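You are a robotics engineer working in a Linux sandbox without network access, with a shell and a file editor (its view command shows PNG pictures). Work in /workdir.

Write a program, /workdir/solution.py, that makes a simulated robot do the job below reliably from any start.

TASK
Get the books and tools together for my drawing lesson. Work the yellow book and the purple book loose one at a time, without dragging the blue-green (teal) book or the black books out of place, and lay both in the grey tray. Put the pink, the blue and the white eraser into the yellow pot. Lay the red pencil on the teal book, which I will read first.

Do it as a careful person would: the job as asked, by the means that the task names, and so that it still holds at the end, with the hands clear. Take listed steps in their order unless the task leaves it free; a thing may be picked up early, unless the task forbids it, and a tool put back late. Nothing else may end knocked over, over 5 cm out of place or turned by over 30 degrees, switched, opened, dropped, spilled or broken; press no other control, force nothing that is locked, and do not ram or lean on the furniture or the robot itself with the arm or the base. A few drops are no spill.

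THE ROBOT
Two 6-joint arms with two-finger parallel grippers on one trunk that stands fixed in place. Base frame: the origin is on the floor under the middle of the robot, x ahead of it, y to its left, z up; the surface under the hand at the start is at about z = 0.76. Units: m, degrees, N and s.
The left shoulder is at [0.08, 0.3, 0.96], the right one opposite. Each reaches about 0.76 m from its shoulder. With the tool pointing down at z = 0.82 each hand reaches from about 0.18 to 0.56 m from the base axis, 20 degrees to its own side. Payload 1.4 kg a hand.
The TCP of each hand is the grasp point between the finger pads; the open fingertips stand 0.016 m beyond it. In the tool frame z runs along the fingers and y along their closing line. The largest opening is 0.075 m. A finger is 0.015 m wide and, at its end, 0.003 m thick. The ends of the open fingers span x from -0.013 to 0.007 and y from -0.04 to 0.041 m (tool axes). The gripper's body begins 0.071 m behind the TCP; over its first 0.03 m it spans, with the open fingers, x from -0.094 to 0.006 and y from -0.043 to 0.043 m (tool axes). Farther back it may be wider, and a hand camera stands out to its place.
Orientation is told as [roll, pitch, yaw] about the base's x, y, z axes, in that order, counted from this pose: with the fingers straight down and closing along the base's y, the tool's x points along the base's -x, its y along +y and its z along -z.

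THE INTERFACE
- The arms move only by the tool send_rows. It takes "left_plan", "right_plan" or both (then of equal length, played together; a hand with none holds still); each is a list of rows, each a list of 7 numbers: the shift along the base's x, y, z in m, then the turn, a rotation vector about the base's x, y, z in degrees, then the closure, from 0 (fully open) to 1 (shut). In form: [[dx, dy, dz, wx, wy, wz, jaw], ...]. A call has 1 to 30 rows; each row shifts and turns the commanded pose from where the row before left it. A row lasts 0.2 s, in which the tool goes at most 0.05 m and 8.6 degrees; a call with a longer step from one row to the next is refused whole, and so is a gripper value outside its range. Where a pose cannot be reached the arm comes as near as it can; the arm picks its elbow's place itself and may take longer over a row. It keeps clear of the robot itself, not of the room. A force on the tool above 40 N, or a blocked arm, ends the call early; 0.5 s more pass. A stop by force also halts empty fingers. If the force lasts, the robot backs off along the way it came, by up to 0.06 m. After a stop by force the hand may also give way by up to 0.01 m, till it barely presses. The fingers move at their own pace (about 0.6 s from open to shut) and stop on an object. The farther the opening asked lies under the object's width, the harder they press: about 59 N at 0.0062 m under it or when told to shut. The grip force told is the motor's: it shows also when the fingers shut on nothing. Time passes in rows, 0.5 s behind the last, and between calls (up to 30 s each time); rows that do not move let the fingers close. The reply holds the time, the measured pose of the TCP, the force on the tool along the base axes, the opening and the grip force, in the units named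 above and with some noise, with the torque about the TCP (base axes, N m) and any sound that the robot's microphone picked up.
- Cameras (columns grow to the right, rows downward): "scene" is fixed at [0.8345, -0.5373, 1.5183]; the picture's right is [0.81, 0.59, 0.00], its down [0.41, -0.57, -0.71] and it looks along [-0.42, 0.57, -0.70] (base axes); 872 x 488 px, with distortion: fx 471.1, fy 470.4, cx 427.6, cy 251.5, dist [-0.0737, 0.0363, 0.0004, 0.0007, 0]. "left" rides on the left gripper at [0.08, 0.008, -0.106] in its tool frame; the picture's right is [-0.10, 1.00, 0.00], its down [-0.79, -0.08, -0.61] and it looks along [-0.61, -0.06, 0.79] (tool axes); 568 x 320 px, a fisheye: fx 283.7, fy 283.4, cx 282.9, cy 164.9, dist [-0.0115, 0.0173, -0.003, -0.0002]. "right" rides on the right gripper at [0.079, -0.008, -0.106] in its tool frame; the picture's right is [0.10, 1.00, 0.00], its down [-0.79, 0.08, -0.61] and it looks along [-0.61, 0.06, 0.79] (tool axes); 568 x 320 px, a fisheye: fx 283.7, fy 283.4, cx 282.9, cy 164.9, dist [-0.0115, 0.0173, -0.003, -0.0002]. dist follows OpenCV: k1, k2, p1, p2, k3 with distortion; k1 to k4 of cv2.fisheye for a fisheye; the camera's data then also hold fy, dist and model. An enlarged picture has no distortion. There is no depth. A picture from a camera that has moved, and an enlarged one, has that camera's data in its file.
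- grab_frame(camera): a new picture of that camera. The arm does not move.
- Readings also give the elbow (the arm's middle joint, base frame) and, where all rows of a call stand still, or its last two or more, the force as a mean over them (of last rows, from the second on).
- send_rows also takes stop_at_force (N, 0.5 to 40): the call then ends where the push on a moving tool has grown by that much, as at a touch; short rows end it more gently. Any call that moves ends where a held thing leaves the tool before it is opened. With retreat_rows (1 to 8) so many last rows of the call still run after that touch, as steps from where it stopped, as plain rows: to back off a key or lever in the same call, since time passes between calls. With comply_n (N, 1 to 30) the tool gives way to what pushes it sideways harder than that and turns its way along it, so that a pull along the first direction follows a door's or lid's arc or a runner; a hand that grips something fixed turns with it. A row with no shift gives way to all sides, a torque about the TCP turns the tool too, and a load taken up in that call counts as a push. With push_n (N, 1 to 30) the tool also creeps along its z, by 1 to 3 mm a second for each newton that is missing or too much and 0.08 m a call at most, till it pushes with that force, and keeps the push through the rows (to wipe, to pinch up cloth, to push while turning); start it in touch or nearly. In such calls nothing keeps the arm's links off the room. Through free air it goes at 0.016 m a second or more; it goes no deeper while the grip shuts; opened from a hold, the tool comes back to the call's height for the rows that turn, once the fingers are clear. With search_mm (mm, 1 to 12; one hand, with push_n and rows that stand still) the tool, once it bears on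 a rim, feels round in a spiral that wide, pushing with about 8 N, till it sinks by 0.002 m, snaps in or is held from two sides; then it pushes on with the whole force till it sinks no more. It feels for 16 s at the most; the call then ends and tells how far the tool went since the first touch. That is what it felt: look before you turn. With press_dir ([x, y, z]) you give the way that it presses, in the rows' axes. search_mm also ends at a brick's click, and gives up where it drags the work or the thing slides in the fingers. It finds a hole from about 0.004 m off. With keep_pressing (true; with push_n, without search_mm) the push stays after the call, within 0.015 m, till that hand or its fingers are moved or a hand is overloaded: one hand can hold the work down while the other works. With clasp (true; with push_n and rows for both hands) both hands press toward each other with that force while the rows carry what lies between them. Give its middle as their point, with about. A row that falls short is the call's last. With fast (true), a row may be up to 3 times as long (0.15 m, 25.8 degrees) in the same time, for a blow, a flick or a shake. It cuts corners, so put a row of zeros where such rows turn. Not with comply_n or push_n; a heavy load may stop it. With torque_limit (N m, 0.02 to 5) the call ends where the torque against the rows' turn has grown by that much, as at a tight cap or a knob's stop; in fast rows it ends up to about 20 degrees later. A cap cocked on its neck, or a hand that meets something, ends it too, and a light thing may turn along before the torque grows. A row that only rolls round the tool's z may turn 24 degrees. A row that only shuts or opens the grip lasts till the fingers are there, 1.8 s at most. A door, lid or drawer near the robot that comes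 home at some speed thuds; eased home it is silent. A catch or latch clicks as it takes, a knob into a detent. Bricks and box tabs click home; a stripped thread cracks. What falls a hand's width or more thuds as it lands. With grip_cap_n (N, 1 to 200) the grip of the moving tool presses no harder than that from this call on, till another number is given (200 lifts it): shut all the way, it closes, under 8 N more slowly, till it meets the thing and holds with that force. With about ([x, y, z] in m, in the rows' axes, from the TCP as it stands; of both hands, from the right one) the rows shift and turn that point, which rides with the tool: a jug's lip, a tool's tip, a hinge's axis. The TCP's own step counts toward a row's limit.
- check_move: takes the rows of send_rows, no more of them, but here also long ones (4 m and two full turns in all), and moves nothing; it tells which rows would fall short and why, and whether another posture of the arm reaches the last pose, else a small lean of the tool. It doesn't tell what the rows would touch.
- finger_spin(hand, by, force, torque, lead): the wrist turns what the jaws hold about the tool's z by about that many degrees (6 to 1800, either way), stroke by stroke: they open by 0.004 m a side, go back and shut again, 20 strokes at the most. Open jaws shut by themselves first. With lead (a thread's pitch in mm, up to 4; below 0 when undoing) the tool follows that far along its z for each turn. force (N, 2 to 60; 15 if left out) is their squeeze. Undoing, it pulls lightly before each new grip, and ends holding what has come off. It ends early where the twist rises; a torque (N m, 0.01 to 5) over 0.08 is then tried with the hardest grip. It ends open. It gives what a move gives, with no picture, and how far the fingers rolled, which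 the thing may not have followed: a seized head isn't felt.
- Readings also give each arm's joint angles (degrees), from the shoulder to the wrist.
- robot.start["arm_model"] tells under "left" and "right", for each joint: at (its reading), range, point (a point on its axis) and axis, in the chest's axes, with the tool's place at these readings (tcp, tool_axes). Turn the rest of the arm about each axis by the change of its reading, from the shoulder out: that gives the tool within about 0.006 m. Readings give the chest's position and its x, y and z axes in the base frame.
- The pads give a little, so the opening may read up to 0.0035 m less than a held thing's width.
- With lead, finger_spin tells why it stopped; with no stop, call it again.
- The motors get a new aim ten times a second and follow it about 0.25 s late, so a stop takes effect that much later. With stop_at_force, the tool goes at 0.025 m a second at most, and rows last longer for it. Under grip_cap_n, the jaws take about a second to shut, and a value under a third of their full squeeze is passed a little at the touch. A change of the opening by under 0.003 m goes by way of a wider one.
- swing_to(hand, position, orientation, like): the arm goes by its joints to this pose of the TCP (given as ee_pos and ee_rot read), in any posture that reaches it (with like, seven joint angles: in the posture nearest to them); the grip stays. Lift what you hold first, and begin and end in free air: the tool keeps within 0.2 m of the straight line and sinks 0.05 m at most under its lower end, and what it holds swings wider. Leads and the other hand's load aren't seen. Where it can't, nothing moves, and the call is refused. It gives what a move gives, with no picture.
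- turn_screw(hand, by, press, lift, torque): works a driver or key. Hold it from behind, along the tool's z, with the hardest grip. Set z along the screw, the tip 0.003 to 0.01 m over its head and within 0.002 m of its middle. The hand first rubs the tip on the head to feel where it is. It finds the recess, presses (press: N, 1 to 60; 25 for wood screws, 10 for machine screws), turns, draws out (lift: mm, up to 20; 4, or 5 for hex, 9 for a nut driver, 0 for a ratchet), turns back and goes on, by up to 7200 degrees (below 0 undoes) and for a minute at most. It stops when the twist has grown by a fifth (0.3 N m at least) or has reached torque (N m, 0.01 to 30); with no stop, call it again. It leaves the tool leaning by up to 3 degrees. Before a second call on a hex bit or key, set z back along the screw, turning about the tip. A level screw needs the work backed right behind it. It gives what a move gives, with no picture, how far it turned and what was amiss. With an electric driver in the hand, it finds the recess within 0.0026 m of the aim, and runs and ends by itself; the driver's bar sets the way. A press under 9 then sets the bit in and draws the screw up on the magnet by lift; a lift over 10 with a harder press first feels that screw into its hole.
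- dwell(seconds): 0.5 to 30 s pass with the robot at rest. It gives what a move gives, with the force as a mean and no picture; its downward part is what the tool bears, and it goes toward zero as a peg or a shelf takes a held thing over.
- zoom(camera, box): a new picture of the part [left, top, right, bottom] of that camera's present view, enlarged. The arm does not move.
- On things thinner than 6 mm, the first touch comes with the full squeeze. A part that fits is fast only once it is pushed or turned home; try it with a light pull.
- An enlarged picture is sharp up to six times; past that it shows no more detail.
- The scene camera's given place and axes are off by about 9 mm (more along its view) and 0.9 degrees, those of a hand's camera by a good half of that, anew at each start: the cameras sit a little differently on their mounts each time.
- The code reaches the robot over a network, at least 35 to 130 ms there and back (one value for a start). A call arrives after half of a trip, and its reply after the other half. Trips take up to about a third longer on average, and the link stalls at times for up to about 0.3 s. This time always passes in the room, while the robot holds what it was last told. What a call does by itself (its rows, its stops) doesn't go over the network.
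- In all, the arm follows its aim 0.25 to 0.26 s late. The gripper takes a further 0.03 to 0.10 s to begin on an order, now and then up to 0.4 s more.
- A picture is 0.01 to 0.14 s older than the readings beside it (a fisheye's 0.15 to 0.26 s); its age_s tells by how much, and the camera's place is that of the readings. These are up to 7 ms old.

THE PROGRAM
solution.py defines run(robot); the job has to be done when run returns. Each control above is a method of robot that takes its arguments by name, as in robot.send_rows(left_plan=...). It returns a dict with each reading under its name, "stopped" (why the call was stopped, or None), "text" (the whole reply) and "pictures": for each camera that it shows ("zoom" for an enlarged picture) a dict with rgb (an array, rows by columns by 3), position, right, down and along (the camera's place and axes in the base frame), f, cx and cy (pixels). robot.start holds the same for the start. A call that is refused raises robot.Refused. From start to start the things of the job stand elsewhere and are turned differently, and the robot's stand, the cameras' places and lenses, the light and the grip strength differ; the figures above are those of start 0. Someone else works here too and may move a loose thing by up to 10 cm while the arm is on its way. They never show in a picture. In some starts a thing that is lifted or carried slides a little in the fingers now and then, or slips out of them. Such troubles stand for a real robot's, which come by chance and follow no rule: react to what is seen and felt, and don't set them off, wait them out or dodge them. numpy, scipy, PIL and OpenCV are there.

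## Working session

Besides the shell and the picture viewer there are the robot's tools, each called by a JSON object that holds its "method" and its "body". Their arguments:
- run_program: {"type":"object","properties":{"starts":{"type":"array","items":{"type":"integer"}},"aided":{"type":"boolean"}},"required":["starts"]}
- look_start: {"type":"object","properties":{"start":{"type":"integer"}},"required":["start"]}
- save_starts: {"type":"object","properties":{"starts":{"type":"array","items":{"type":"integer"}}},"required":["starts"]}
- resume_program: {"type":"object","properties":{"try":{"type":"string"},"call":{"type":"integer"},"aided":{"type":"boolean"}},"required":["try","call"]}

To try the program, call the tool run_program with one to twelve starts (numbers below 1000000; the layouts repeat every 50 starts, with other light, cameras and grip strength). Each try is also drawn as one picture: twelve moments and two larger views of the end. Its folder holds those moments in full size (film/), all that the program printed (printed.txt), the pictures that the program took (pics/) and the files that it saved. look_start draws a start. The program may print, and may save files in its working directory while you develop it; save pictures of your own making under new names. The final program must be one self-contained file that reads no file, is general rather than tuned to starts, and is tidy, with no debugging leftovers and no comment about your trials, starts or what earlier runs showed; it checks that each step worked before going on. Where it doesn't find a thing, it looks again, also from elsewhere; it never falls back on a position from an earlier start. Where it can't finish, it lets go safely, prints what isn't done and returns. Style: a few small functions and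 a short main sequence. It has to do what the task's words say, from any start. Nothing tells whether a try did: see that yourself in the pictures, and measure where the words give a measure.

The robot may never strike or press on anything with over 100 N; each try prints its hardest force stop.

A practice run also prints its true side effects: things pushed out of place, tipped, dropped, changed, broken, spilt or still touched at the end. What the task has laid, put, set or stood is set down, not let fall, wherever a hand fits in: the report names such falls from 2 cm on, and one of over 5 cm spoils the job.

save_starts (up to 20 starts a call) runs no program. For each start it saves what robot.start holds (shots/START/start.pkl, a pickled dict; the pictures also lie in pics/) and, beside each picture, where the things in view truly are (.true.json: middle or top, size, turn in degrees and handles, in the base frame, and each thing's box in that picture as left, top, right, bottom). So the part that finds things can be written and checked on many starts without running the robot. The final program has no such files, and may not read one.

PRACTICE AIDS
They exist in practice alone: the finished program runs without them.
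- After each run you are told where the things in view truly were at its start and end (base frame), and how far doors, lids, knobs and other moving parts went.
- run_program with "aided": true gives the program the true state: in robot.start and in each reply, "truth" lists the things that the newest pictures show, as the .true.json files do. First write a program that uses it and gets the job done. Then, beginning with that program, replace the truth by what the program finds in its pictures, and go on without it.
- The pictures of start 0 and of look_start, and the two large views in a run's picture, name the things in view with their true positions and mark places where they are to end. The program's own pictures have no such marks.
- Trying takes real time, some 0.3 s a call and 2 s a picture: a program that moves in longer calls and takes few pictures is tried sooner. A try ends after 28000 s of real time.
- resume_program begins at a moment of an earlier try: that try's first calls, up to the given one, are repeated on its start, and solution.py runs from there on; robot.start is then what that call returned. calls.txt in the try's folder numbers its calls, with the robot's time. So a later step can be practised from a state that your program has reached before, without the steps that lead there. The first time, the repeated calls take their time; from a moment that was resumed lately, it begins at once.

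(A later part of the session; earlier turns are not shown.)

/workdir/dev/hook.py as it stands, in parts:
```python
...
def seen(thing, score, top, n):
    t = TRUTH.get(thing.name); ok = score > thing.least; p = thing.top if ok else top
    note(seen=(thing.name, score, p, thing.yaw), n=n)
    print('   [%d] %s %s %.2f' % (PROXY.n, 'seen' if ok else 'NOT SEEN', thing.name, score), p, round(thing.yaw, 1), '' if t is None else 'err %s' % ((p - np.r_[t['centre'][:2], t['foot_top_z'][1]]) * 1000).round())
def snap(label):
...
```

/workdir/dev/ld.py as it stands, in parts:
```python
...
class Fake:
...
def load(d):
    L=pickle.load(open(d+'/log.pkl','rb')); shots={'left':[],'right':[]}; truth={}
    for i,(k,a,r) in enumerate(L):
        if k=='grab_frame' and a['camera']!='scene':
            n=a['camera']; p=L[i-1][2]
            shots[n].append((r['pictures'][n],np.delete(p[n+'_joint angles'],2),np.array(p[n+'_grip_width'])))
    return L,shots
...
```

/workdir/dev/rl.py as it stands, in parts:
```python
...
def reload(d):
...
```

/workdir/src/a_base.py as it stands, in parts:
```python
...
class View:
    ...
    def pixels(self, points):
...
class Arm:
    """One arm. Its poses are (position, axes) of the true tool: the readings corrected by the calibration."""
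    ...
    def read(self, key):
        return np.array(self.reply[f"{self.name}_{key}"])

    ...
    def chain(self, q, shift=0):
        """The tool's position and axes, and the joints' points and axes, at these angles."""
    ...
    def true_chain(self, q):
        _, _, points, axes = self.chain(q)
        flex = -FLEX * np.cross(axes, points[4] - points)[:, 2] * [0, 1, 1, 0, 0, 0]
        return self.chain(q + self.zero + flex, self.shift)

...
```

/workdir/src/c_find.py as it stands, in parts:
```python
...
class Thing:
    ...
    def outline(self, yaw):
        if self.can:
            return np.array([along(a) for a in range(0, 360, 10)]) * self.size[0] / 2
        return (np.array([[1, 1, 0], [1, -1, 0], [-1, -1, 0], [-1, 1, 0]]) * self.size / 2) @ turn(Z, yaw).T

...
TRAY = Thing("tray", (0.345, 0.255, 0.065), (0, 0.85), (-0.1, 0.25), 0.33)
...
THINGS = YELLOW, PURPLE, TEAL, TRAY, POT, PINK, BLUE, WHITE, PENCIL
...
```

```bash
cd /workdir; cat > dev/det.py <<'EOF'
# det.py run lo hi : per call command / measure / force
import sys,pickle,numpy as np
np.set_printoptions(precision=1,suppress=True,linewidth=220)
exec(open('dev/rl.py').read())
d=sys.argv[1];lo,hi=int(sys.argv[2]),int(sys.argv[3])
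L=pickle.load(open(d+'/log.pkl','rb')); A={n:Arm(Fake(L[0][2]),n) for n in('left','right')}
for k,a,r in L:
    if k=='note' and 'cal' in a: n,z,m,s=a['cal'];A[n].zero,A[n].mount,A[n].shift=z,m,s
np.set_printoptions(precision=1,suppress=True,linewidth=220)
i=-1
for k,a,r in L:
    if k=='note':
        if lo<=i<=hi:
            if 'settle' in a: print('        settle err',a['settle'][0]*1000,'trim',a['settle'][1]*1000)
            if 'command' in a: h,q=a['command'];print('        cmd',A[h].chain(q)[0]*1000)
        continue
    i+=1
    if lo<=i<=hi:
        if k=='send_rows':
            h='left' if 'left_plan' in a else 'right';P=np.array(a[h+'_plan']);q=np.delete(r[h+'_joint angles'],2)
            print(i,h,len(P),'sum',P[:,:3].sum(0)*1000,'meas',np.array(r[h+'_ee_pos'])*1000,'chain',A[h].chain(q)[0]*1000,'true',A[h].true_chain(q)[0]*1000,'f',r[h+'_contact_force'],r['stopped'] or '',{x:y for x,y in a.items() if 'plan' not in x})
        else: print(i,k)
EOF
python dev/det.py runs/019_start11 172 178; python dev/det.py runs/019_start11 310 332
```

```text
172 right 13 sum [  20.1   18.5 -143.5] meas [374.7  43.7 848.1] chain [374.2  43.5 848.1] true [377.9  39.1 843.6] f [-11.1, -8.8, -1.4]  {}
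        cmd [373.3  44.2 841. ]
173 dwell
174 grab_frame
175 right 4 sum [ -1.8  -1.4 -37.8] meas [371.5  41.5 800.9] chain [371.7  41.3 801.1] true [374.8  36.4 796.8] f [9.6, 8.4, -1.8]  {}
        cmd [371.5  42.9 803.2]
        settle err [-0.2  1.5  2. ] trim [0. 0. 0.]
176 right 1 sum [-0.2  1.2  1.7] meas [370.3  41.4 800.4] chain [370.2  41.  801. ] true [373.3  36.1 796.7] f [-1.3, -0.8, -1.1]  {}
        cmd [371.4  44.  804.9]
        settle err [1.4 1.8 2.1] trim [-0.1  1.2  1.6]
177 right 1 sum [1.1 1.4 1.8] meas [374.7  45.3 810.4] chain [374.7  45.1 810.7] true [378.   40.2 806.2] f [-4.5, -3.9, -0.1]  {}
        cmd [372.4  45.4 806.7]
        settle err [-3.3 -2.3 -7.4] trim [1.  2.6 3.3]
178 left 1 sum [ 1.1  0.9 -0.4] meas [191.3 539.5 994.1] chain [191.3 539.5 994.1] true [200.2 520.  989.3] f [-1.3, -2.0, -2.0]  {}
        cmd [192.1 540.5 994.5]
310 left 4 sum [  4.2   0.8 -37.5] meas [462.3 154.5 816.5] chain [462.3 154.2 816.4] true [468.7 154.  804.6] f [-0.5, -0.5, 2.0]  {}
        cmd [460.5 156.9 810.5]
        settle err [-1.8  2.7 -5.8] trim [0. 0. 0.]
311 left 1 sum [-1.4  2.2 -4.6] meas [460.5 155.7 812.2] chain [460.6 155.2 812.4] true [467.  155.  800.6] f [0.0, -1.2, 0.9]  {}
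        cmd [459.1 159.1 805.9]
        settle err [-0.1  1.7 -1.8] trim [-1.4  2.1 -4.6]
312 left 1 sum [-0.1  1.4 -1.4] meas [460.8 156.8 810.2] chain [460.7 157.1 810.4] true [467.1 156.9 798.7] f [0.0, -0.9, 2.3]  {}
        cmd [459.  160.5 804.4]
        settle err [-0.2 -0.2  0.2] trim [-1.5  3.5 -6.1]
313 left 3 sum [  1.3   1.5 -21.8] meas [461.5 159.3 788.5] chain [461.8 159.  788.5] true [468.2 158.7 776.7] f [0.4, -0.7, 2.9]  {}
        cmd [460.3 162.1 782.6]
        settle err [-0.  -0.5  0.3] trim [-1.5  3.5 -6.1]
314 left 2 sum [0. 0. 0.] meas [460.9 159.7 786.3] chain [460.9 159.5 786.8] true [467.3 159.1 775. ] f [-1.4, 0.2, 1.8]  {'grip_cap_n': 20}
        cmd [460.3 162.1 782.6]
315 left 5 sum [-1.9 -7.8 65.5] meas [455.5 156.7 840.4] chain [455.8 156.6 840.3] true [462.2 156.5 829. ] f [0.1, 0.6, -2.5]  {}
        cmd [458.3 154.2 848.1]
316 check_move
317 left 30 sum [177.7 134.6 106.1] meas [637.5 288.4 962. ] chain [637.7 288.6 962.3] true [633.6 280.3 946.2] f [-11.2, -1.2, -3.4]  {}
        cmd [636.1 288.8 954.2]
318 left 2 sum [ 0.  0. -0.] meas [634.2 288.1 945.7] chain [634.1 288.3 945.8] true [629.6 279.8 930.6] f [-35.1, -4.0, -13.0]  {}
        cmd [636.1 288.8 954.2]
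319 left 6 sum [  8.9  -5.4 -58.1] meas [633.8 288.  935.1] chain [633.5 287.5 935. ] true [628.8 279.1 920.3] f [11.9, 2.4, 1.8] stopped in row 1 (left hand): the force on the tool passed its limit at 40 N (the readings are from after the stop); the commanded pose is now the measured one {}
        cmd [633.5 287.5 935. ]
320 left 30 sum [-175.3 -133.2  -11.4] meas [458.6 155.5 929.5] chain [458.5 155.5 929.3] true [465.  155.5 918.2] f [4.5, -1.9, 0.4]  {}
        cmd [458.2 154.3 923.6]
321 left 2 sum [  0.1  -0.1 -75.5] meas [461.1 153.4 864.1] chain [461.1 153.2 864.3] true [467.6 153.2 852.8] f [2.3, -1.4, 0.4]  {}
        cmd [458.3 154.2 848.1]
322 left 7 sum [  3.5   4.2 -59.4] meas [464.4 156.  804.7] chain [464.7 155.6 804.8] true [471.  155.5 793.2] f [0.0, 0.0, 3.1]  {}
        cmd [461.8 158.4 788.7]
        settle err [ -2.9   2.7 -16.2] trim [0. 0. 0.]
323 left 2 sum [ -2.3   2.2 -12. ] meas [461.2 158.3 792.2] chain [461.3 158.4 792.3] true [467.6 158.2 780.8] f [0.4, -0.8, 1.1]  {}
        cmd [459.5 160.7 776.7]
        settle err [ 0.5 -0.  -3.7] trim [ -2.3   2.2 -12. ]
324 left 1 sum [ 0.4 -0.   0. ] meas [461.4 158.9 792.2] chain [461.6 159.1 792.3] true [467.9 158.8 780.8] f [0.3, -0.7, 1.5]  {}
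        cmd [460.  160.7 776.7]
        settle err [ 0.2 -0.7 -3.7] trim [ -1.9   2.2 -12. ]
325 left 2 sum [0. 0. 0.] meas [461.6 158.7 792.2] chain [461.7 158.2 792.3] true [468.  158.  780.8] f [-0.8, 1.0, 0.7]  {'grip_cap_n': 200}
        cmd [460.  160.7 776.7]
326 left 7 sum [-1.6 -6.4 71.5] meas [456.9 157.8 851.2] chain [456.7 157.4 851. ] true [463.  157.4 839.9] f [-0.6, 2.1, -2.4]  {}
        cmd [458.3 154.2 848.1]
327 left 1 sum [-1.6  3.2  2.8] meas [457.1 158.2 862.2] chain [457.3 157.9 862. ] true [463.5 157.9 851.2] f [-2.4, 2.6, -0.9]  {}
        cmd [456.7 157.4 851. ]
328 left 30 sum [-265.7  382.1  144. ] meas [ 192.3  541.4 1004.6] chain [ 192.2  541.1 1004.5] true [201.4 521.6 999.7] f [2.8, 2.7, 0.9]  {}
        cmd [191.  539.6 994.9]
329 right 1 sum [ 0.7 -1.9  0.9] meas [ 194.1 -529.4  993.1] chain [ 194.1 -529.3  993.1] true [ 200.5 -520.6  990.1] f [-3.6, 4.7, -3.6]  {}
        cmd [ 194.3 -530.6  993.9]
330 right 4 sum [-0.7  1.9 -0.9] meas [ 193.7 -529.6  993.1] chain [ 193.7 -529.6  993.1] true [ 200.1 -520.8  990.1] f [0.0, -0.5, 0.2]  {}
        cmd [ 193.6 -528.7  992.9]
331 left 18 sum [ 355.2 -259.5   73.7] meas [ 568.6  329.2 1102.6] chain [ 568.6  329.4 1102.2] true [ 570.6  327.5 1084.5] f [-6.7, -0.7, -5.7]  {}
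        cmd [ 546.2  280.  1068.7]
332 left 22 sum [-110.3 -175.2 -254. ] meas [423.3 150.1 827.8] chain [423.6 149.9 828. ] true [432.7 151.5 816.9] f [-0.5, 1.0, 2.6]  {}
        cmd [458.3 154.2 848.1]
```

```bash
cd /workdir; python dev/det.py runs/019_start33 178 190; grep -n "down\|set " runs/019_start33/printed.txt runs/019_start2/printed.txt runs/019_start28/printed.txt| cut -c1-200
```

```text
178 right 2 sum [0. 0. 0.] meas [410.6  11.8 776.4] chain [410.1  12.  776.4] true [412.1  11.9 778.6] f [-4.0, -3.6, 2.1]  {'grip_cap_n': 20}
        cmd [410.9   9.6 768.5]
179 right 5 sum [-22.4   2.   59.5] meas [388.2  11.3 821.4] chain [388.1  11.1 821.1] true [390.4  11.3 823.4] f [5.5, 7.0, -2.0]  {}
        cmd [388.5  11.6 828. ]
180 check_move
181 check_move
182 check_move
183 right 16 sum [-136.5    2.6   -0.7] meas [254.5  12.6 828.3] chain [254.3  12.4 828.3] true [259.7  14.5 831.2] f [-0.4, -0.2, 3.0]  {}
        cmd [252.   14.2 827.3]
184 right 6 sum [  9.6  16.8 -53.2] meas [262.3  30.5 779. ] chain [262.1  30.6 778.8] true [267.5  32.7 781.9] f [-1.2, -4.3, 5.3]  {}
        cmd [261.6  31.  774.1]
        settle err [-0.4  0.4 -4.7] trim [0. 0. 0.]
185 right 1 sum [-0.4  0.3 -3.8] meas [262.4  31.2 778.5] chain [262.3  31.  778.2] true [267.7  33.1 781.3] f [-2.8, -6.0, 8.3]  {}
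        cmd [261.3  31.3 770.3]
        settle err [-0.7 -0.  -4.1] trim [-0.4  0.3 -3.8]
186 right 1 sum [-0.6 -0.  -3.3] meas [263.8  34.3 778.2] chain [263.7  33.8 777.9] true [269.2  35.9 781. ] f [-2.1, -5.5, 10.4]  {}
        cmd [260.7  31.3 767. ]
        settle err [-2.2 -2.8 -3.7] trim [-0.9  0.3 -7. ]
187 right 2 sum [0. 0. 0.] meas [266.6  33.2 779.2] chain [267.2  33.3 779.2] true [272.6  35.4 782.3] f [-1.0, -0.4, 0.6] stopped in row 1 (right hand): the force on the tool passed its limit at 40 N (the readings are from after the stop); the commanded pose is now the measured one {'grip_cap_n': 200}
        cmd [267.2  33.3 779.2]
188 left 1 sum [ 1.3  2.8 -0.1] meas [199.  524.7 987.6] chain [199.1 524.4 987.4] true [200.5 522.4 989.1] f [-1.7, -3.0, -1.5]  {}
        cmd [199.9 524.8 988.1]
189 left 4 sum [-1.3 -2.8  0.1] meas [198.6 524.6 987.8] chain [198.6 524.7 987.4] true [199.9 522.7 989.1] f [-0.7, -0.4, -0.8]  {}
        cmd [198.6 522.  988.2]
190 right 1 sum [-0. -0. -0.] meas [266.4  33.4 779.1] chain [267.1  33.4 779.2] true [272.5  35.5 782.3] f [0.2, -0.3, 2.4]  {}
        cmd [267.2  33.3 779.2]
runs/019_start33/printed.txt:17:   [97] down rows 30 w 0.0340 f [-5.3, -2.2, 0.2] | yellow book [0.592, -0.039, 0.824] [0.764, 0.884]
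runs/019_start33/printed.txt:28:   [146] down rows 28 w 0.0340 f [2.8, 1.7, -3.3] | purple book [0.59, -0.039, 0.857] [0.798, 0.917]
runs/019_start33/printed.txt:36:   [177] down [ 1.  1. -2.] rows 1 w 0.0747 f [-6.1, -4.0, 5.0]
runs/019_start33/printed.txt:41:   [186] set [-2. -3. -4.] rows 1 w 0.0596 f [-2.1, -5.5, 10.4] | pink eraser [0.271, 0.036, 0.767] [0.76, 0.774]
runs/019_start33/printed.txt:50:   [234] down [-0. -1. -4.] rows 1 w 0.0407 f [-1.6, -3.6, 8.3]
runs/019_start33/printed.txt:60:   [267] down [-1.  0. -5.] rows 1 w 0.0363 f [-3.3, -7.1, 25.7]
runs/019_start33/printed.txt:70:   [304] down [-1. -0. -4.] rows 1 w 0.0377 f [0.9, -0.2, 9.7]
runs/019_start33/printed.txt:80:   [338] down [ 0.  0. -2.] rows 1 w 0.0259 f [-3.8, 3.3, 6.3]
runs/019_start33/printed.txt:83:   [344] set [ 1. -1. -0.] rows 1 w 0.0067 f [1.2, 0.6, 3.3] | red pencil [0.533, 0.299, 0.867] [0.861, 0.872]
runs/019_start2/printed.txt:21:   [114] down rows 25 w 0.0339 f [-2.6, -0.5, -0.7] | yellow book [0.739, -0.125, 0.828] [0.764, 0.892]
runs/019_start2/printed.txt:36:   [182] down rows 22 w 0.0339 f [-5.4, -0.9, -2.1] | purple book [0.735, -0.128, 0.862] [0.798, 0.926]
runs/019_start2/printed.txt:44:   [211] down [ 0. -1. -1.] rows 3 w 0.0413 f [0.3, 0.4, 1.5]
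runs/019_start2/printed.txt:54:   [243] down [-1. -1. -1.] rows 3 w 0.0360 f [-0.5, -0.2, 2.6]
runs/019_start2/printed.txt:64:   [276] down [0. 0. 1.] rows 1 w 0.0379 f [-3.6, -1.6, 1.5]
runs/019_start2/printed.txt:74:   [313] down [-0. -1.  1.] rows 1 w 0.0260 f [2.6, -3.3, 1.4]
runs/019_start2/printed.txt:77:   [320] set [-1. -1. -5.] rows 1 w 0.0067 f [-7.1, 1.9, -1.2] | red pencil [0.647, 0.186, 0.88] [0.873, 0.886]
runs/019_start28/printed.txt:17:   [97] down rows 28 w 0.0339 f [-5.3, -1.4, -3.2] | yellow book [0.564, -0.075, 0.825] [0.764, 0.885]
runs/019_start28/printed.txt:28:   [147] down rows 26 w 0.0339 f [-3.3, 1.1, -4.6] | purple book [0.571, -0.073, 0.858] [0.798, 0.917]
runs/019_start28/printed.txt:36:   [176] down [-1.  0. -1.] rows 3 w 0.0409 f [-2.1, -2.4, 2.5]
runs/019_start28/printed.txt:41:   [187] set [-0. -1. -1.] rows 1 w 0.0230 f [0.9, 3.0, 4.1] | pink eraser [0.37, 0.064, 0.767] [0.76, 0.775]
runs/019_start28/printed.txt:47:   [208] down [-0. -1. -1.] rows 3 w 0.0412 f [-1.3, -2.3, 2.6]
runs/019_start28/printed.txt:60:   [293] down [ 0. -1. -1.] rows 3 w 0.0412 f [3.7, 4.2, 0.5]
runs/019_start28/printed.txt:65:   [303] set [-1. -0. -1.] rows 1 w 0.0225 f [-0.4, 0.7, 1.1] | pink eraser [0.345, 0.061, 0.767] [0.76, 0.774]
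runs/019_start28/printed.txt:71:   [326] down [-1.  1. -0.] rows 1 w 0.0360 f [1.7, -0.9, 2.5]
runs/019_start28/printed.txt:76:   [336] set [-1.  1. -0.] rows 1 w 0.0174 f [0.9, -0.4, 2.0] | blue eraser [0.424, -0.321, 0.767] [0.762, 0.773]
runs/019_start28/printed.txt:82:   [356] down [-0.  1. -1.] rows 3 w 0.0360 f [0.6, -0.7, 2.3]
runs/019_start28/printed.txt:87:   [367] set [-2.  0.  0.] rows 1 w 0.0174 f [4.9, 0.3, 3.1] | blue eraser [0.427, -0.32, 0.765] [0.76, 0.771]
runs/019_start28/printed.txt:93:   [387] down [-0.  0.  0.] rows 3 w 0.0360 f [0.4, -2.1, 3.2]
runs/019_start28/printed.txt:98:   [397] set [0. 1. 1.] rows 1 w 0.0174 f [2.5, -2.1, 0.3] | blue eraser [0.427, -0.32, 0.766] [0.761, 0.772]
runs/019_start28/printed.txt:104:   [417] down [-1.  0.  0.] rows 3 w 0.0360 f [-0.5, 1.2, 2.2]
runs/019_start28/printed.txt:109:   [427] set [1. 1. 1.] rows 1 w 0.0174 f [1.5, -1.0, 1.9] | blue eraser [0.425, -0.319, 0.765] [0.76, 0.771]
```

```bash
cd /workdir; cat dev/lag.py; cat > dev/t14.py <<'EOF'
import sys,pickle,numpy as np
np.set_printoptions(precision=1,suppress=True,linewidth=220)
for d in sys.argv[1:]:
    L=[l for l in pickle.load(open(d+'/log.pkl','rb')) if l[0]!='note']
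    D={'left':[],'right':[]};F={'left':[],'right':[]}
    for i in range(1,len(L)-1):
        if L[i][0]=='dwell' and L[i-1][0]=='send_rows':
            h='left' if 'left_plan' in L[i-1][1] else 'right'
            D[h].append(np.linalg.norm(np.subtract(L[i][2][h+'_ee_pos'],L[i-1][2][h+'_ee_pos']))*1000)
        if L[i][0]=='send_rows':
            h='left' if 'left_plan' in L[i][1] else 'right'
            F[h].append((np.linalg.norm(L[i][2][h+'_contact_force']),L[i][2][h+'_joint angles'][3],i))
    for h in D: print(d,h,np.percentile(D[h],[25,50,75,90,100]), [(round(f),q,i) for f,q,i in sorted(F[h])[-7:]])
EOF
python dev/t14.py runs/019_* runs/017_*; python dev/det.py runs/019_start11 191 201;python - <<'EOF'
import pickle
L=[l for l in pickle.load(open('/workdir/runs/019_start11/log.pkl','rb')) if l[0]!='note']
for i in (316,317,318,319,331): print(i,L[i][2]['text'])
EOF
```

```text
import sys,pickle,numpy as np
from scipy.spatial.transform import Rotation as Ro
np.set_printoptions(precision=3,suppress=True,linewidth=200)
for d in sys.argv[1:]:
    L=[l for l in pickle.load(open(d+'/log.pkl','rb')) if l[0]!='note'];h='right'
    g=lambda r:(np.array(r[h+'_ee_pos']),Ro.from_euler('xyz',r[h+'_ee_rot'],degrees=True))
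    p,R=g(L[0][2]);m0,M0=p,R
    for i,(k,a,r) in enumerate(L):
        if k=='send_rows' and h+'_plan' in a:
            p0,R0=p,R
            for row in a[h+'_plan']: p=p+row[:3];R=Ro.from_rotvec(row[3:6],degrees=True)*R
            m,M=g(r);n=np.linalg.norm
            if n(p-m)>.04: print(d[-7:],i,'rows',len(a[h+'_plan']),'err %.3f %.1f'%(n(p-m),np.degrees((R*M.inv()).magnitude())),'before %.3f'%n(p0-m0),'cmd moved %.3f %.1f'%(n(p-p0),np.degrees((R*R0.inv()).magnitude())),'meas moved %.3f %.1f'%(n(m-m0),np.degrees((M*M0.inv()).magnitude())),r[h+'_contact_force'],'BLOCKED' if r['stopped'] else '')
            m0,M0=m,M
            if r['stopped']: p,R=m,M
runs/019_start11 left [0.  0.1 0.2 0.8 2.6] [(11, 109.7, 335), (12, 25.7, 317), (12, 110.5, 333), (12, 27.3, 319), (15, 109.7, 334), (18, 32.7, 338), (38, 28.3, 318)]
runs/019_start11 right [0.  0.1 0.1 0.3 2.2] [(11, 60.8, 95), (11, 77.0, 150), (12, 70.7, 145), (12, 71.3, 144), (13, 43.2, 175), (13, 48.3, 130), (14, 34.1, 172)]
runs/019_start2 left [0.  0.1 0.1 0.1 0.4] [(7, 46.3, 137), (7, 36.1, 320), (8, 50.2, 323), (8, 53.1, 296), (9, 37.5, 318), (10, 48.2, 306), (15, 38.3, 319)]
runs/019_start2 right [0.  0.1 0.1 0.3 0.9] [(10, 90.5, 168), (10, 84.2, 145), (10, 55.7, 193), (11, 91.4, 162), (12, 91.0, 163), (12, 85.2, 183), (16, 70.4, 117)]
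runs/019_start28 left [0.  0.1 0.1 0.1 0.3] [(6, 71.4, 71), (6, 71.4, 5), (6, 50.8, 11), (6, 60.8, 120), (6, 97.6, 299), (8, 101.4, 1), (8, 41.0, 8)]
runs/019_start28 right [0.  0.1 0.1 0.2 0.7] [(8, 109.5, 133), (8, 73.9, 266), (9, 96.8, 129), (10, 99.0, 144), (10, 71.1, 203), (10, 59.1, 288), (11, 55.1, 301)]
runs/019_start33 left [0.  0.  0.1 0.1 0.9] [(6, 64.1, 346), (7, 71.0, 5), (7, 47.4, 321), (7, 54.6, 347), (7, 41.8, 8), (8, 112.3, 338), (8, 64.2, 342)]
runs/019_start33 right [0.  0.1 0.1 0.2 1.6] [(11, 137.5, 185), (11, 104.3, 149), (12, 137.5, 186), (13, 56.7, 157), (19, 150.2, 266), (27, 149.9, 267), (27, 149.9, 268)]
runs/017_start11 left [0.  0.1 0.1 0.1 1. ] [(8, 46.6, 161), (8, 49.7, 331), (8, 48.0, 85), (9, 41.1, 8), (9, 58.0, 316), (9, 45.5, 88), (10, 54.1, 248)]
runs/017_start11 right [0.  0.1 0.1 0.2 0.5] [(13, 53.7, 146), (14, 72.6, 178), (14, 25.4, 173), (14, 50.2, 170), (15, 25.3, 174), (20, 69.9, 143), (21, 52.9, 169)]
runs/017_start33 left [0.  0.1 0.1 0.2 0.4] [(5, 63.4, 373), (5, 64.0, 120), (5, 64.7, 136), (5, 49.5, 11), (6, 97.7, 185), (6, 88.4, 346), (6, 70.8, 5)]
runs/017_start33 right [0.  0.1 0.1 0.2 0.6] [(9, 105.1, 179), (9, 83.8, 129), (9, 78.4, 130), (9, 106.1, 103), (10, 109.4, 152), (10, 93.4, 135), (12, 78.4, 131)]
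191 check_move
192 right 13 sum [  19.2   18.5 -143.5] meas [373.6  43.4 845.5] chain [373.8  43.1 845.8] true [377.4  38.6 841.3] f [-5.3, -5.2, -0.6]  {}
        cmd [373.3  44.2 841. ]
193 dwell
194 grab_frame
195 right 4 sum [ -1.8  -1.4 -37.8] meas [369.4  41.  797.1] chain [369.9  40.8 797.3] true [373.   35.9 793. ] f [5.8, 4.2, -0.2]  {}
        cmd [371.5  42.9 803.2]
        settle err [1.7 2.1 5.8] trim [0. 0. 0.]
196 right 1 sum [1.3 1.6 4.7] meas [372.5  44.1 806.9] chain [372.1  43.8 806.7] true [375.3  38.9 802.3] f [-4.3, -3.8, -0.3]  {}
        cmd [372.8  44.4 807.9]
        settle err [-0.6 -1.  -3.4] trim [1.3 1.6 4.6]
197 right 1 sum [-0.4 -0.8 -2.8] meas [373.3  44.5 806.2] chain [373.3  44.9 806.3] true [376.5  40.  801.8] f [4.7, 3.0, -0.1]  {}
        cmd [372.4  43.7 805.2]
        settle err [-1.8 -2.1 -3. ] trim [0.9 0.8 1.9]
198 right 3 sum [ -3.1  -1.3 -24.3] meas [369.5  41.4 779.8] chain [369.1  41.2 779.9] true [372.   36.  775.6] f [3.6, 3.7, -0.3]  {}
        cmd [369.3  42.4 780.8]
        settle err [0.8 2.  1.4] trim [-0.5 -0.8 -0.5]
199 right 1 sum [0.6 1.6 1.1] meas [370.3  42.3 781.8] chain [370.3  42.3 781.8] true [373.2  37.1 777.4] f [-7.7, -7.1, 0.0]  {}
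        cmd [369.9  44.  782. ]
        settle err [-0.5  0.9 -0.4] trim [0.1 0.8 0.6]
200 right 2 sum [0. 0. 0.] meas [371.9  43.6 784.5] chain [371.6  43.1 784.1] true [374.6  38.  779.7] f [1.4, 1.0, 0.7]  {'grip_cap_n': 20}
        cmd [369.9  44.  782. ]
201 right 4 sum [ 4.5 -1.8 59. ] meas [373.7  42.9 839.2] chain [373.4  42.4 839.1] true [377.   37.9 834.6] f [-8.0, -6.6, -1.7]  {}
        cmd [374.4  42.2 841. ]
316 every row is in reach
317 t: 495.9
left_ee_pos: [0.6375, 0.2884, 0.962]
left_ee_rot: [-22.0, 9.3, 93.8]
left_contact_force: [-11.2, -1.2, -3.4]
left_ft_torque: [-0.01, -0.16, 0.01]
left_grip_width: 0.0062
left_grasp_force: 18.8
left_joint angles: [-5.9, 59.3, 0.0, 25.7, 73.0, 80.6, 91.6]
left_elbow: [0.306, 0.325, 1.095]
right_ee_pos: [0.1937, -0.5296, 0.993]
right_ee_rot: [-0.3, -7.3, -49.4]
right_contact_force: [1.5, -1.9, 0.7]
right_ft_torque: [0.02, 0.04, 0.0]
right_grip_width: 0.0
right_grasp_force: 19.7
right_joint angles: [-58.8, 1.5, 0.0, 99.3, 72.0, 89.1, -9.3]
right_elbow: [0.074, -0.3231, 1.224]
left joints allow a turn about the tool's z of: [0.0, -20.0]
chest position: [-0.0, -0.0002, 0.96]
chest axes: [[1.0, 0.0, 0.0], [0.0, 1.0, 0.0], [0.0, 0.0, 1.0]]
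318 t: 496.9
left_ee_pos: [0.6342, 0.2881, 0.9457]
left_ee_rot: [-19.8, 9.4, 94.4]
left_contact_force: [-35.1, -4.0, -13.0]
left_mean force: [-18.31, -2.17, -6.08]
left_ft_torque: [0.02, -0.33, -0.03]
left_grip_width: 0.0062
left_grasp_force: 19.0
left_joint angles: [-5.9, 59.6, 0.0, 28.3, 72.3, 80.6, 91.8]
left_elbow: [0.3061, 0.325, 1.093]
right_ee_pos: [0.1937, -0.5296, 0.993]
right_ee_rot: [-0.3, -7.3, -49.4]
right_contact_force: [0.4, -1.2, 0.7]
right_mean force: [0.99, -1.59, 0.95]
right_ft_torque: [0.0, 0.01, 0.01]
right_grip_width: 0.0
right_grasp_force: 19.9
right_joint angles: [-58.8, 1.4, 0.0, 99.3, 72.0, 89.1, -9.3]
right_elbow: [0.074, -0.3231, 1.224]
left joints allow a turn about the tool's z of: [0.0, -20.0]
chest position: [-0.0, -0.0002, 0.96]
chest axes: [[1.0, 0.0, 0.0], [0.0, 1.0, 0.0], [0.0, 0.0, 1.0]]
319 t: 497.5
left_ee_pos: [0.6338, 0.288, 0.9351]
left_ee_rot: [-18.5, 9.4, 94.5]
left_contact_force: [11.9, 2.4, 1.8]
left_ft_torque: [-0.01, 0.07, -0.02]
left_grip_width: 0.0062
left_grasp_force: 19.1
left_joint angles: [-5.8, 61.2, 0.0, 27.3, 73.0, 80.7, 91.8]
left_elbow: [0.3101, 0.325, 1.0871]
right_ee_pos: [0.1937, -0.5296, 0.9929]
right_ee_rot: [-0.3, -7.2, -49.4]
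right_contact_force: [-0.3, 1.1, -0.1]
right_ft_torque: [-0.04, 0.03, -0.04]
right_grip_width: 0.0
right_grasp_force: 19.6
right_joint angles: [-58.8, 1.5, 0.0, 99.3, 72.0, 89.1, -9.3]
right_elbow: [0.074, -0.3231, 1.224]
left joints allow a turn about the tool's z of: [0.0, -20.0]
chest position: [-0.0, -0.0002, 0.96]
chest axes: [[1.0, 0.0, 0.0], [0.0, 1.0, 0.0], [0.0, 0.0, 1.0]]
stops so far: 1, the hardest at 40 N
stopped in row 1 (left hand): the force on the tool passed its limit at 40 N (the readings are from after the stop); the commanded pose is now the measured one
331 t: 525.3
left_ee_pos: [0.5686, 0.3292, 1.1026]
left_ee_rot: [-5.2, -38.8, 12.0]
left_contact_force: [-6.7, -0.7, -5.7]
left_ft_torque: [0.07, -1.24, -0.06]
left_grip_width: 0.0202
left_grasp_force: 0.1
left_joint angles: [-3.9, 42.9, 0.0, 20.6, 77.5, 89.9, 6.3]
left_elbow: [0.259, 0.313, 1.153]
left hand out of reach, approached as far as the arm can: row 15 (row 15: joint 4 at its end (1 is at the shoulder); short by 0.013 m and 1.0 degrees)
right_ee_pos: [0.1934, -0.5298, 0.9931]
right_ee_rot: [-0.3, -7.2, -49.5]
right_contact_force: [0.3, -0.4, 0.5]
right_ft_torque: [0.02, 0.03, -0.01]
right_grip_width: 0.0
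right_grasp_force: 19.9
right_joint angles: [-58.9, 1.5, 0.0, 99.3, 72.1, 89.1, -9.3]
right_elbow: [0.074, -0.3231, 1.224]
left joints allow a turn about the tool's z of: [130.0, -110.0]
chest position: [-0.0, -0.0002, 0.96]
chest axes: [[1.0, -0.0001, 0.0], [0.0001, 1.0, 0.0], [0.0, 0.0, 1.0]]
stops so far: 1, the hardest at 40 N
```

```bash
cd /workdir; python - <<'EOF'
import pickle,numpy as np
np.set_printoptions(precision=4,suppress=True,linewidth=220)
L=[l for l in pickle.load(open('/workdir/runs/019_start11/log.pkl','rb')) if l[0]!='note']
print(L[0][2]['arm_model']['left']['range'])
for i in list(range(282,293))+list(range(299,310)):
    k,a,r=L[i]
    print(i,k,r.get('t'),r.get('left_ee_pos'),r.get('left_ee_rot'),r.get('left_contact_force'),r.get('left_joint angles'),[(p['position'],p['along'],p['age_s']) for p in r.get('pictures',{}).values()],[t['centre'] for t in r.get('truth',[]) if t['name']=='two B pencil'])
EOF
```

```text
[[-148.0, 173.0], [-88.0, 118.0], [0.0, 0.0], [2.0, 175.0], [-88.0, 88.0], [2.0, 178.0], [-118.0, 118.0]]
282 grab_frame None None None None None [(array([0.4284, 0.2708, 1.122 ]), array([ 0.9382, -0.0113, -0.346 ]), 0.219)] [[0.468, 0.164, 0.764]]
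283 send_rows 441.9 [0.575, 0.2591, 1.0863] [28.6, -24.8, -45.1] [-6.5, 2.4, -5.7] [10.5, 44.0, 0.0, 24.0, 76.3, 100.6, -31.7] [] [[0.468, 0.164, 0.764]]
284 dwell 442.9 [0.575, 0.259, 1.0864] [28.6, -24.8, -45.1] [-6.1, 2.3, -6.3] [10.5, 44.0, 0.0, 24.0, 76.3, 100.6, -31.7] [] [[0.468, 0.164, 0.764]]
285 grab_frame None None None None None [(array([0.4652, 0.3068, 1.1414]), array([ 0.8345, -0.3779, -0.4009]), 0.211)] [[0.468, 0.164, 0.764]]
286 send_rows 445.9 [0.4449, 0.1653, 0.9816] [0.8, -10.2, -11.1] [10.2, -2.2, 3.9] [19.4, 32.2, 0.0, 61.9, 76.0, 92.3, 8.1] [] [[0.468, 0.164, 0.764]]
287 dwell 446.9 [0.4455, 0.1651, 0.9817] [0.8, -10.3, -11.1] [10.1, -2.8, 3.3] [19.4, 32.2, 0.0, 61.9, 75.8, 92.3, 8.1] [] [[0.468, 0.164, 0.764]]
288 grab_frame None None None None None [(array([0.3525, 0.1886, 1.0724]), array([ 0.7173, -0.1917, -0.6698]), 0.207)] [[0.468, 0.164, 0.764]]
289 check_move None None None None None [] [[0.468, 0.164, 0.764]]
290 send_rows 451.5 [0.4631, 0.1699, 0.8455] [-3.4, 5.6, 58.1] [2.1, -0.1, 1.3] [9.8, 40.7, 0.0, 81.5, 56.8, 83.5, 68.2] [] [[0.468, 0.164, 0.764]]
291 dwell 452.6 [0.4628, 0.1699, 0.8455] [-3.3, 5.6, 58.1] [1.1, -0.3, 0.6] [9.8, 40.7, 0.0, 81.5, 56.8, 83.5, 68.2] [] [[0.468, 0.164, 0.764]]
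292 grab_frame None None None None None [(array([0.4158, 0.1179, 0.9589]), array([ 0.3693,  0.3918, -0.8427]), 0.218)] [[0.468, 0.164, 0.764]]
299 grab_frame None None None None None [(array([0.4071, 0.2776, 1.1011]), array([ 0.9571,  0.0015, -0.2898]), 0.214)] [[0.468, 0.164, 0.764]]
300 send_rows 468.8 [0.537, 0.2665, 1.0653] [29.0, -22.0, -44.4] [-6.6, 2.4, -4.4] [11.2, 27.0, 0.0, 57.5, 61.8, 103.1, -31.4] [] [[0.468, 0.164, 0.764]]
301 dwell 469.8 [0.5371, 0.2666, 1.0653] [29.0, -22.0, -44.4] [-5.2, 1.2, -4.1] [11.2, 27.0, 0.0, 57.5, 61.8, 103.1, -31.4] [] [[0.468, 0.164, 0.764]]
302 grab_frame None None None None None [(array([0.4286, 0.3107, 1.1255]), array([ 0.8277, -0.3484, -0.44  ]), 0.219)] [[0.468, 0.164, 0.764]]
303 send_rows 472.6 [0.4351, 0.1489, 0.9914] [0.4, -12.2, -13.7] [3.5, -0.6, 3.3] [21.9, 29.1, 0.0, 64.4, 74.5, 92.1, 8.1] [] [[0.468, 0.164, 0.764]]
304 dwell 473.6 [0.4351, 0.1489, 0.9912] [0.4, -12.2, -13.7] [0.7, 0.8, 1.6] [21.9, 29.1, 0.0, 64.4, 74.5, 92.1, 8.1] [] [[0.468, 0.164, 0.764]]
305 grab_frame None None None None None [(array([0.3404, 0.1784, 1.0788]), array([ 0.728 , -0.2341, -0.6443]), 0.215)] [[0.468, 0.164, 0.764]]
306 check_move None None None None None [] [[0.468, 0.164, 0.764]]
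307 send_rows 479.3 [0.4585, 0.1545, 0.8534] [7.4, 11.5, -119.3] [0.4, -1.0, 2.8] [30.4, 31.6, 0.0, 96.7, 44.3, 101.6, -90.4] [] [[0.468, 0.164, 0.764]]
308 dwell 480.4 [0.4584, 0.1546, 0.8534] [7.4, 11.5, -119.3] [0.9, -0.8, 2.5] [30.4, 31.6, 0.0, 96.7, 44.4, 101.6, -90.4] [] [[0.468, 0.164, 0.764]]
309 grab_frame None None None None None [(array([0.4822, 0.2058, 0.9739]), array([-0.1786, -0.4044, -0.8969]), 0.198)] [[0.468, 0.164, 0.764]]
```

```bash
cd /workdir; cp solution.py /tmp/keep.py; cat > solution.py <<'EOF'
import numpy as np
def run(robot):
    for s in (0.5,0.5,0.6,0.6,0.6,0.7,0.7,0.7,0.8,0.8,0.9,0.9,3,0.6,0.6):
        r=robot.dwell(seconds=s); print(r['t'],r['left_ee_pos'],r['left_ee_rot'],r['left_contact_force'],r.get('left_mean force'),r['left_joint angles'])
    for i in range(3):
        p=robot.grab_frame(camera='left')['pictures']['left'];print(p['position'])
    r=robot.swing_to(hand='left',position=r['left_ee_pos'],orientation=r['left_ee_rot']);print(r['text'])
    r=robot.swing_to(hand='left',position=r['left_ee_pos'],orientation=r['left_ee_rot'],like=r['left_joint angles']);print(r['text'])
    for s in (0.5,0.6,0.7):
        r=robot.dwell(seconds=s); print(r['t'],r['left_ee_pos'],r['left_ee_rot'],r['left_contact_force'],r.get('left_mean force'),r['left_joint angles'])
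EOF
```

```text
(no output)
```

{"method": "resume_program", "body": {"try": "019_start11", "call": 286}}

```text
start 11: the program ran to its end; ended at 472 s after 23 calls; force stops 0; side effects: none; picture: runs/020_start11/film.png
truly, at the start (base frame, m): book middle [0.62, 0.272, 0.913], turned 5.0 degrees; drawing tray middle [0.67, -0.05, 0.792], turned 0.0 degrees; book middle [0.64, 0.272, 0.879], turned 5.0 degrees; big eraser middle [0.373, 0.037, 0.766], turned -4.0 degrees; pencil pot middle [0.393, -0.147, 0.81], turned -177.0 degrees; eraser middle [0.491, -0.151, 0.766], turned 18.0 degrees; small eraser middle [0.433, -0.288, 0.765], turned 157.0 degrees; two B pencil middle [0.468, 0.164, 0.764], turned 51.0 degrees; book middle [0.66, 0.28, 0.845], turned 5.0 degrees; book middle [0.68, 0.276, 0.811], turned 5.0 degrees; book middle [0.68, 0.28, 0.777], turned 5.0 degrees; soft pencil middle [0.695, -0.335, 0.764], turned 3.0 degrees; hard pencil middle [0.7, -0.3, 0.764], turned -8.0 degrees; shavings drawer middle [0.766, -0.465, 0.781], slid to 0.0 (shut 0.0, open 0.05)
truly, at the end (base frame, m): book middle [0.705, -0.048, 0.781], turned -163.0 degrees; drawing tray middle [0.67, -0.05, 0.792], turned 0.0 degrees; book middle [0.703, -0.041, 0.815], turned -160.0 degrees; pencil pot middle [0.393, -0.147, 0.81], turned -177.0 degrees; two B pencil middle [0.468, 0.164, 0.764], turned 51.0 degrees; book middle [0.66, 0.28, 0.845], turned 7.0 degrees; book middle [0.68, 0.276, 0.811], turned 9.0 degrees; book middle [0.68, 0.28, 0.777], turned 9.0 degrees
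truly, parts that move: shavings drawer slides from 0 (shut) to 50 (open) mm: 0 at the start, 0 to 0 on the way, 0 at the end; lamp head turns from -25 (shut) to 20 (open) degrees: 0 at the start, 0 to 0 on the way, 0 at the end
32.0, 0.0, 62.5, 75.8, 92.3, 8.1]
459.5 [0.4436, 0.1653, 0.9803] [0.8, -9.9, -11.2] [8.5, -1.8, 3.4] [7.95, -2.47, 2.52] [19.4, 32.0, 0.0, 62.5, 75.8, 92.3, 8.1]
460.9 [0.4436, 0.1653, 0.9804] [0.8, -9.9, -11.2] [8.0, -2.1, 2.6] [7.77, -2.63, 2.4] [19.4, 32.0, 0.0, 62.5, 75.8, 92.3, 8.1]
464.5 [0.4435, 0.165, 0.9801] [0.8, -10.0, -11.2] [7.5, -2.4, 2.6] [7.72, -2.44, 2.34] [19.4, 32.0, 0.0, 62.5, 75.8, 92.3, 8.1]
465.7 [0.4435, 0.165, 0.9801] [0.8, -10.0, -11.2] [7.8, -2.1, 2.0] [7.57, -2.31, 2.31] [19.4, 32.0, 0.0, 62.5, 75.8, 92.2, 8.1]
466.8 [0.4435, 0.165, 0.9801] [0.8, -10.0, -11.2] [7.5, -2.1, 1.7] [7.42, -2.63, 2.47] [19.4, 31.9, 0.0, 62.6, 75.8, 92.2, 8.1]
[0.3509 0.1888 1.0717]
[0.3509 0.1888 1.0717]
[0.3509 0.1888 1.0717]
t: 467.8
left_ee_pos: [0.4431, 0.1654, 0.9797]
left_ee_rot: [0.9, -9.8, -11.1]
left_contact_force: [-3.8, 1.2, -1.5]
left_ft_torque: [0.01, -0.04, -0.01]
left_grip_width: 0.0
left_grasp_force: 45.1
left_joint angles: [19.4, 32.0, 0.0, 62.7, 75.7, 92.3, 8.1]
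left_elbow: [0.2109, 0.247, 1.184]
right_ee_pos: [0.1942, -0.5305, 0.9933]
right_ee_rot: [-0.3, -7.4, -49.4]
right_contact_force: [0.9, -1.9, 1.3]
right_ft_torque: [-0.04, 0.02, 0.02]
right_grip_width: 0.0
right_grasp_force: 19.5
right_joint angles: [-58.8, 1.5, 0.0, 99.2, 71.9, 89.1, -9.3]
right_elbow: [0.0739, -0.3231, 1.224]
chest position: [-0.0, -0.0002, 0.96]
chest axes: [[1.0, 0.0, 0.0], [0.0, 1.0, 0.0], [0.0, 0.0, 1.0]]
t: 468.6
left_ee_pos: [0.4433, 0.1657, 0.9799]
left_ee_rot: [0.9, -9.9, -11.1]
left_contact_force: [1.5, -1.1, 1.1]
left_ft_torque: [0.02, 0.03, -0.03]
left_grip_width: 0.0
left_grasp_force: 44.9
left_joint angles: [19.3, 32.0, 0.0, 62.7, 75.7, 92.3, 8.1]
left_elbow: [0.2109, 0.247, 1.184]
right_ee_pos: [0.1942, -0.5305, 0.9933]
right_ee_rot: [-0.3, -7.4, -49.4]
right_contact_force: [0.8, 0.4, 1.3]
right_ft_torque: [-0.04, 0.0, -0.04]
right_grip_width: 0.0
right_grasp_force: 19.9
right_joint angles: [-58.8, 1.5, 0.0, 99.2, 71.9, 89.1, -9.3]
right_elbow: [0.0739, -0.3231, 1.224]
chest position: [-0.0, -0.0002, 0.96]
chest axes: [[1.0, 0.0, 0.0], [0.0, 1.0, 0.0], [0.0, 0.0, 1.0]]
469.7 [0.4433, 0.1657, 0.9799] [0.9, -9.9, -11.1] [1.7, -1.1, 1.3] [1.33, -0.5, 0.85] [19.3, 32.0, 0.0, 62.7, 75.7, 92.3, 8.1]
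470.8 [0.4433, 0.1657, 0.9798] [0.9, -9.9, -11.1] [0.7, 1.0, 0.4] [1.45, -0.22, 0.9] [19.3, 32.0, 0.0, 62.7, 75.7, 92.3, 8.1]
472.1 [0.4433, 0.1657, 0.9798] [0.9, -9.9, -11.1] [1.5, -1.3, 0.5] [1.51, -0.36, 0.94] [19.3, 32.0, 0.0, 62.7, 75.7, 92.3, 8.1]
```

```bash
cd /workdir; cp /tmp/keep.py solution.py; head -12 runs/020_start11/printed.txt; cat > dev/ov.py <<'EOF'
# ov.py run call... : overlay truth on hand views -> /tmp/ov.png
import sys,pickle
exec(open('dev/rl.py').read())
A,V,TT,S=reload(sys.argv[1]);ims=[]
for c in map(int,sys.argv[2:]):
    v=V[c];im=cv2.resize((255*(v.rgb[...,::-1]/255.)**.7).astype('uint8'),None,fx=2,fy=2,interpolation=cv2.INTER_CUBIC)
    for t in THINGS:
        if t.name in TT[c]:
            T=TT[c][t.name];t.top=np.r_[T['centre'][:2],T['foot_top_z'][1]];t.yaw=T.get('turn',T.get('yaw_deg',T.get('yaw',0)))+90*(t is TRAY)
            cv2.polylines(im,[np.rint(2*v.pixels(t.top+t.outline(t.yaw))+.5).astype(np.int32)],True,(0,255,0),1)
    cv2.putText(im,str(c),(5,20),0,.7,(0,255,255),2);ims.append(im)
ims+=[ims[0]*0]*(len(ims)%2 if len(ims)>1 else 0)
o=np.vstack([np.hstack(ims[i:i+2]) for i in range(0,len(ims),2)]);cv2.imwrite('/tmp/ov.png',cv2.resize(o,None,fx=.75,fy=.75,interpolation=cv2.INTER_AREA))
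print(TT[c]['red pencil'])
EOF
python dev/ov.py runs/019_start11 288 305 292 309
```

```text
446.9 [0.4454, 0.165, 0.9816] [0.8, -10.3, -11.1] [10.0, -3.7, 3.3] [10.1, -3.16, 3.62] [19.4, 32.2, 0.0, 61.9, 75.8, 92.3, 8.1]
448.0 [0.4441, 0.1655, 0.9801] [0.9, -9.9, -11.1] [9.6, -3.2, 3.5] [9.61, -3.01, 2.93] [19.4, 32.1, 0.0, 62.3, 75.8, 92.3, 8.1]
449.1 [0.4441, 0.1655, 0.9801] [0.9, -9.9, -11.1] [9.2, -2.5, 3.1] [9.27, -3.07, 3.06] [19.4, 32.1, 0.0, 62.4, 75.8, 92.3, 8.1]
450.3 [0.444, 0.1654, 0.9801] [0.9, -9.9, -11.1] [9.5, -2.7, 2.6] [8.97, -2.87, 3.07] [19.4, 32.1, 0.0, 62.4, 75.8, 92.3, 8.1]
451.5 [0.444, 0.1654, 0.9801] [0.9, -9.9, -11.1] [9.2, -3.2, 2.0] [8.93, -2.62, 3.17] [19.4, 32.1, 0.0, 62.4, 75.8, 92.3, 8.1]
452.7 [0.4439, 0.1654, 0.9802] [0.9, -9.9, -11.2] [9.4, -2.8, 3.1] [8.87, -2.87, 3.08] [19.4, 32.1, 0.0, 62.4, 75.8, 92.3, 8.1]
454.0 [0.4438, 0.1654, 0.9802] [0.9, -9.9, -11.2] [9.0, -2.4, 3.0] [8.91, -2.58, 2.92] [19.4, 32.1, 0.0, 62.4, 75.8, 92.3, 8.1]
455.2 [0.4438, 0.1654, 0.9802] [0.9, -9.9, -11.2] [8.1, -2.2, 2.5] [8.69, -2.65, 2.8] [19.4, 32.1, 0.0, 62.4, 75.8, 92.3, 8.1]
456.6 [0.4437, 0.1654, 0.9802] [0.9, -9.9, -11.2] [7.8, -2.4, 2.6] [8.63, -2.78, 2.56] [19.4, 32.1, 0.0, 62.4, 75.8, 92.3, 8.1]
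458.0 [0.4437, 0.1654, 0.9803] [0.8, -9.9, -11.2] [8.1, -2.4, 2.8] [8.04, -2.65, 2.57] [19.4, 32.0, 0.0, 62.5, 75.8, 92.3, 8.1]
459.5 [0.4436, 0.1653, 0.9803] [0.8, -9.9, -11.2] [8.5, -1.8, 3.4] [7.95, -2.47, 2.52] [19.4, 32.0, 0.0, 62.5, 75.8, 92.3, 8.1]
460.9 [0.4436, 0.1653, 0.9804] [0.8, -9.9, -11.2] [8.0, -2.1, 2.6] [7.77, -2.63, 2.4] [19.4, 32.0, 0.0, 62.5, 75.8, 92.3, 8.1]
{'name': 'two B pencil', 'centre': [0.468, 0.164, 0.764], 'size': [0.122, 0.008, 0.007], 'yaw': 51.0, 'tilt': 0, 'foot_top_z': [0.76, 0.767]}
```

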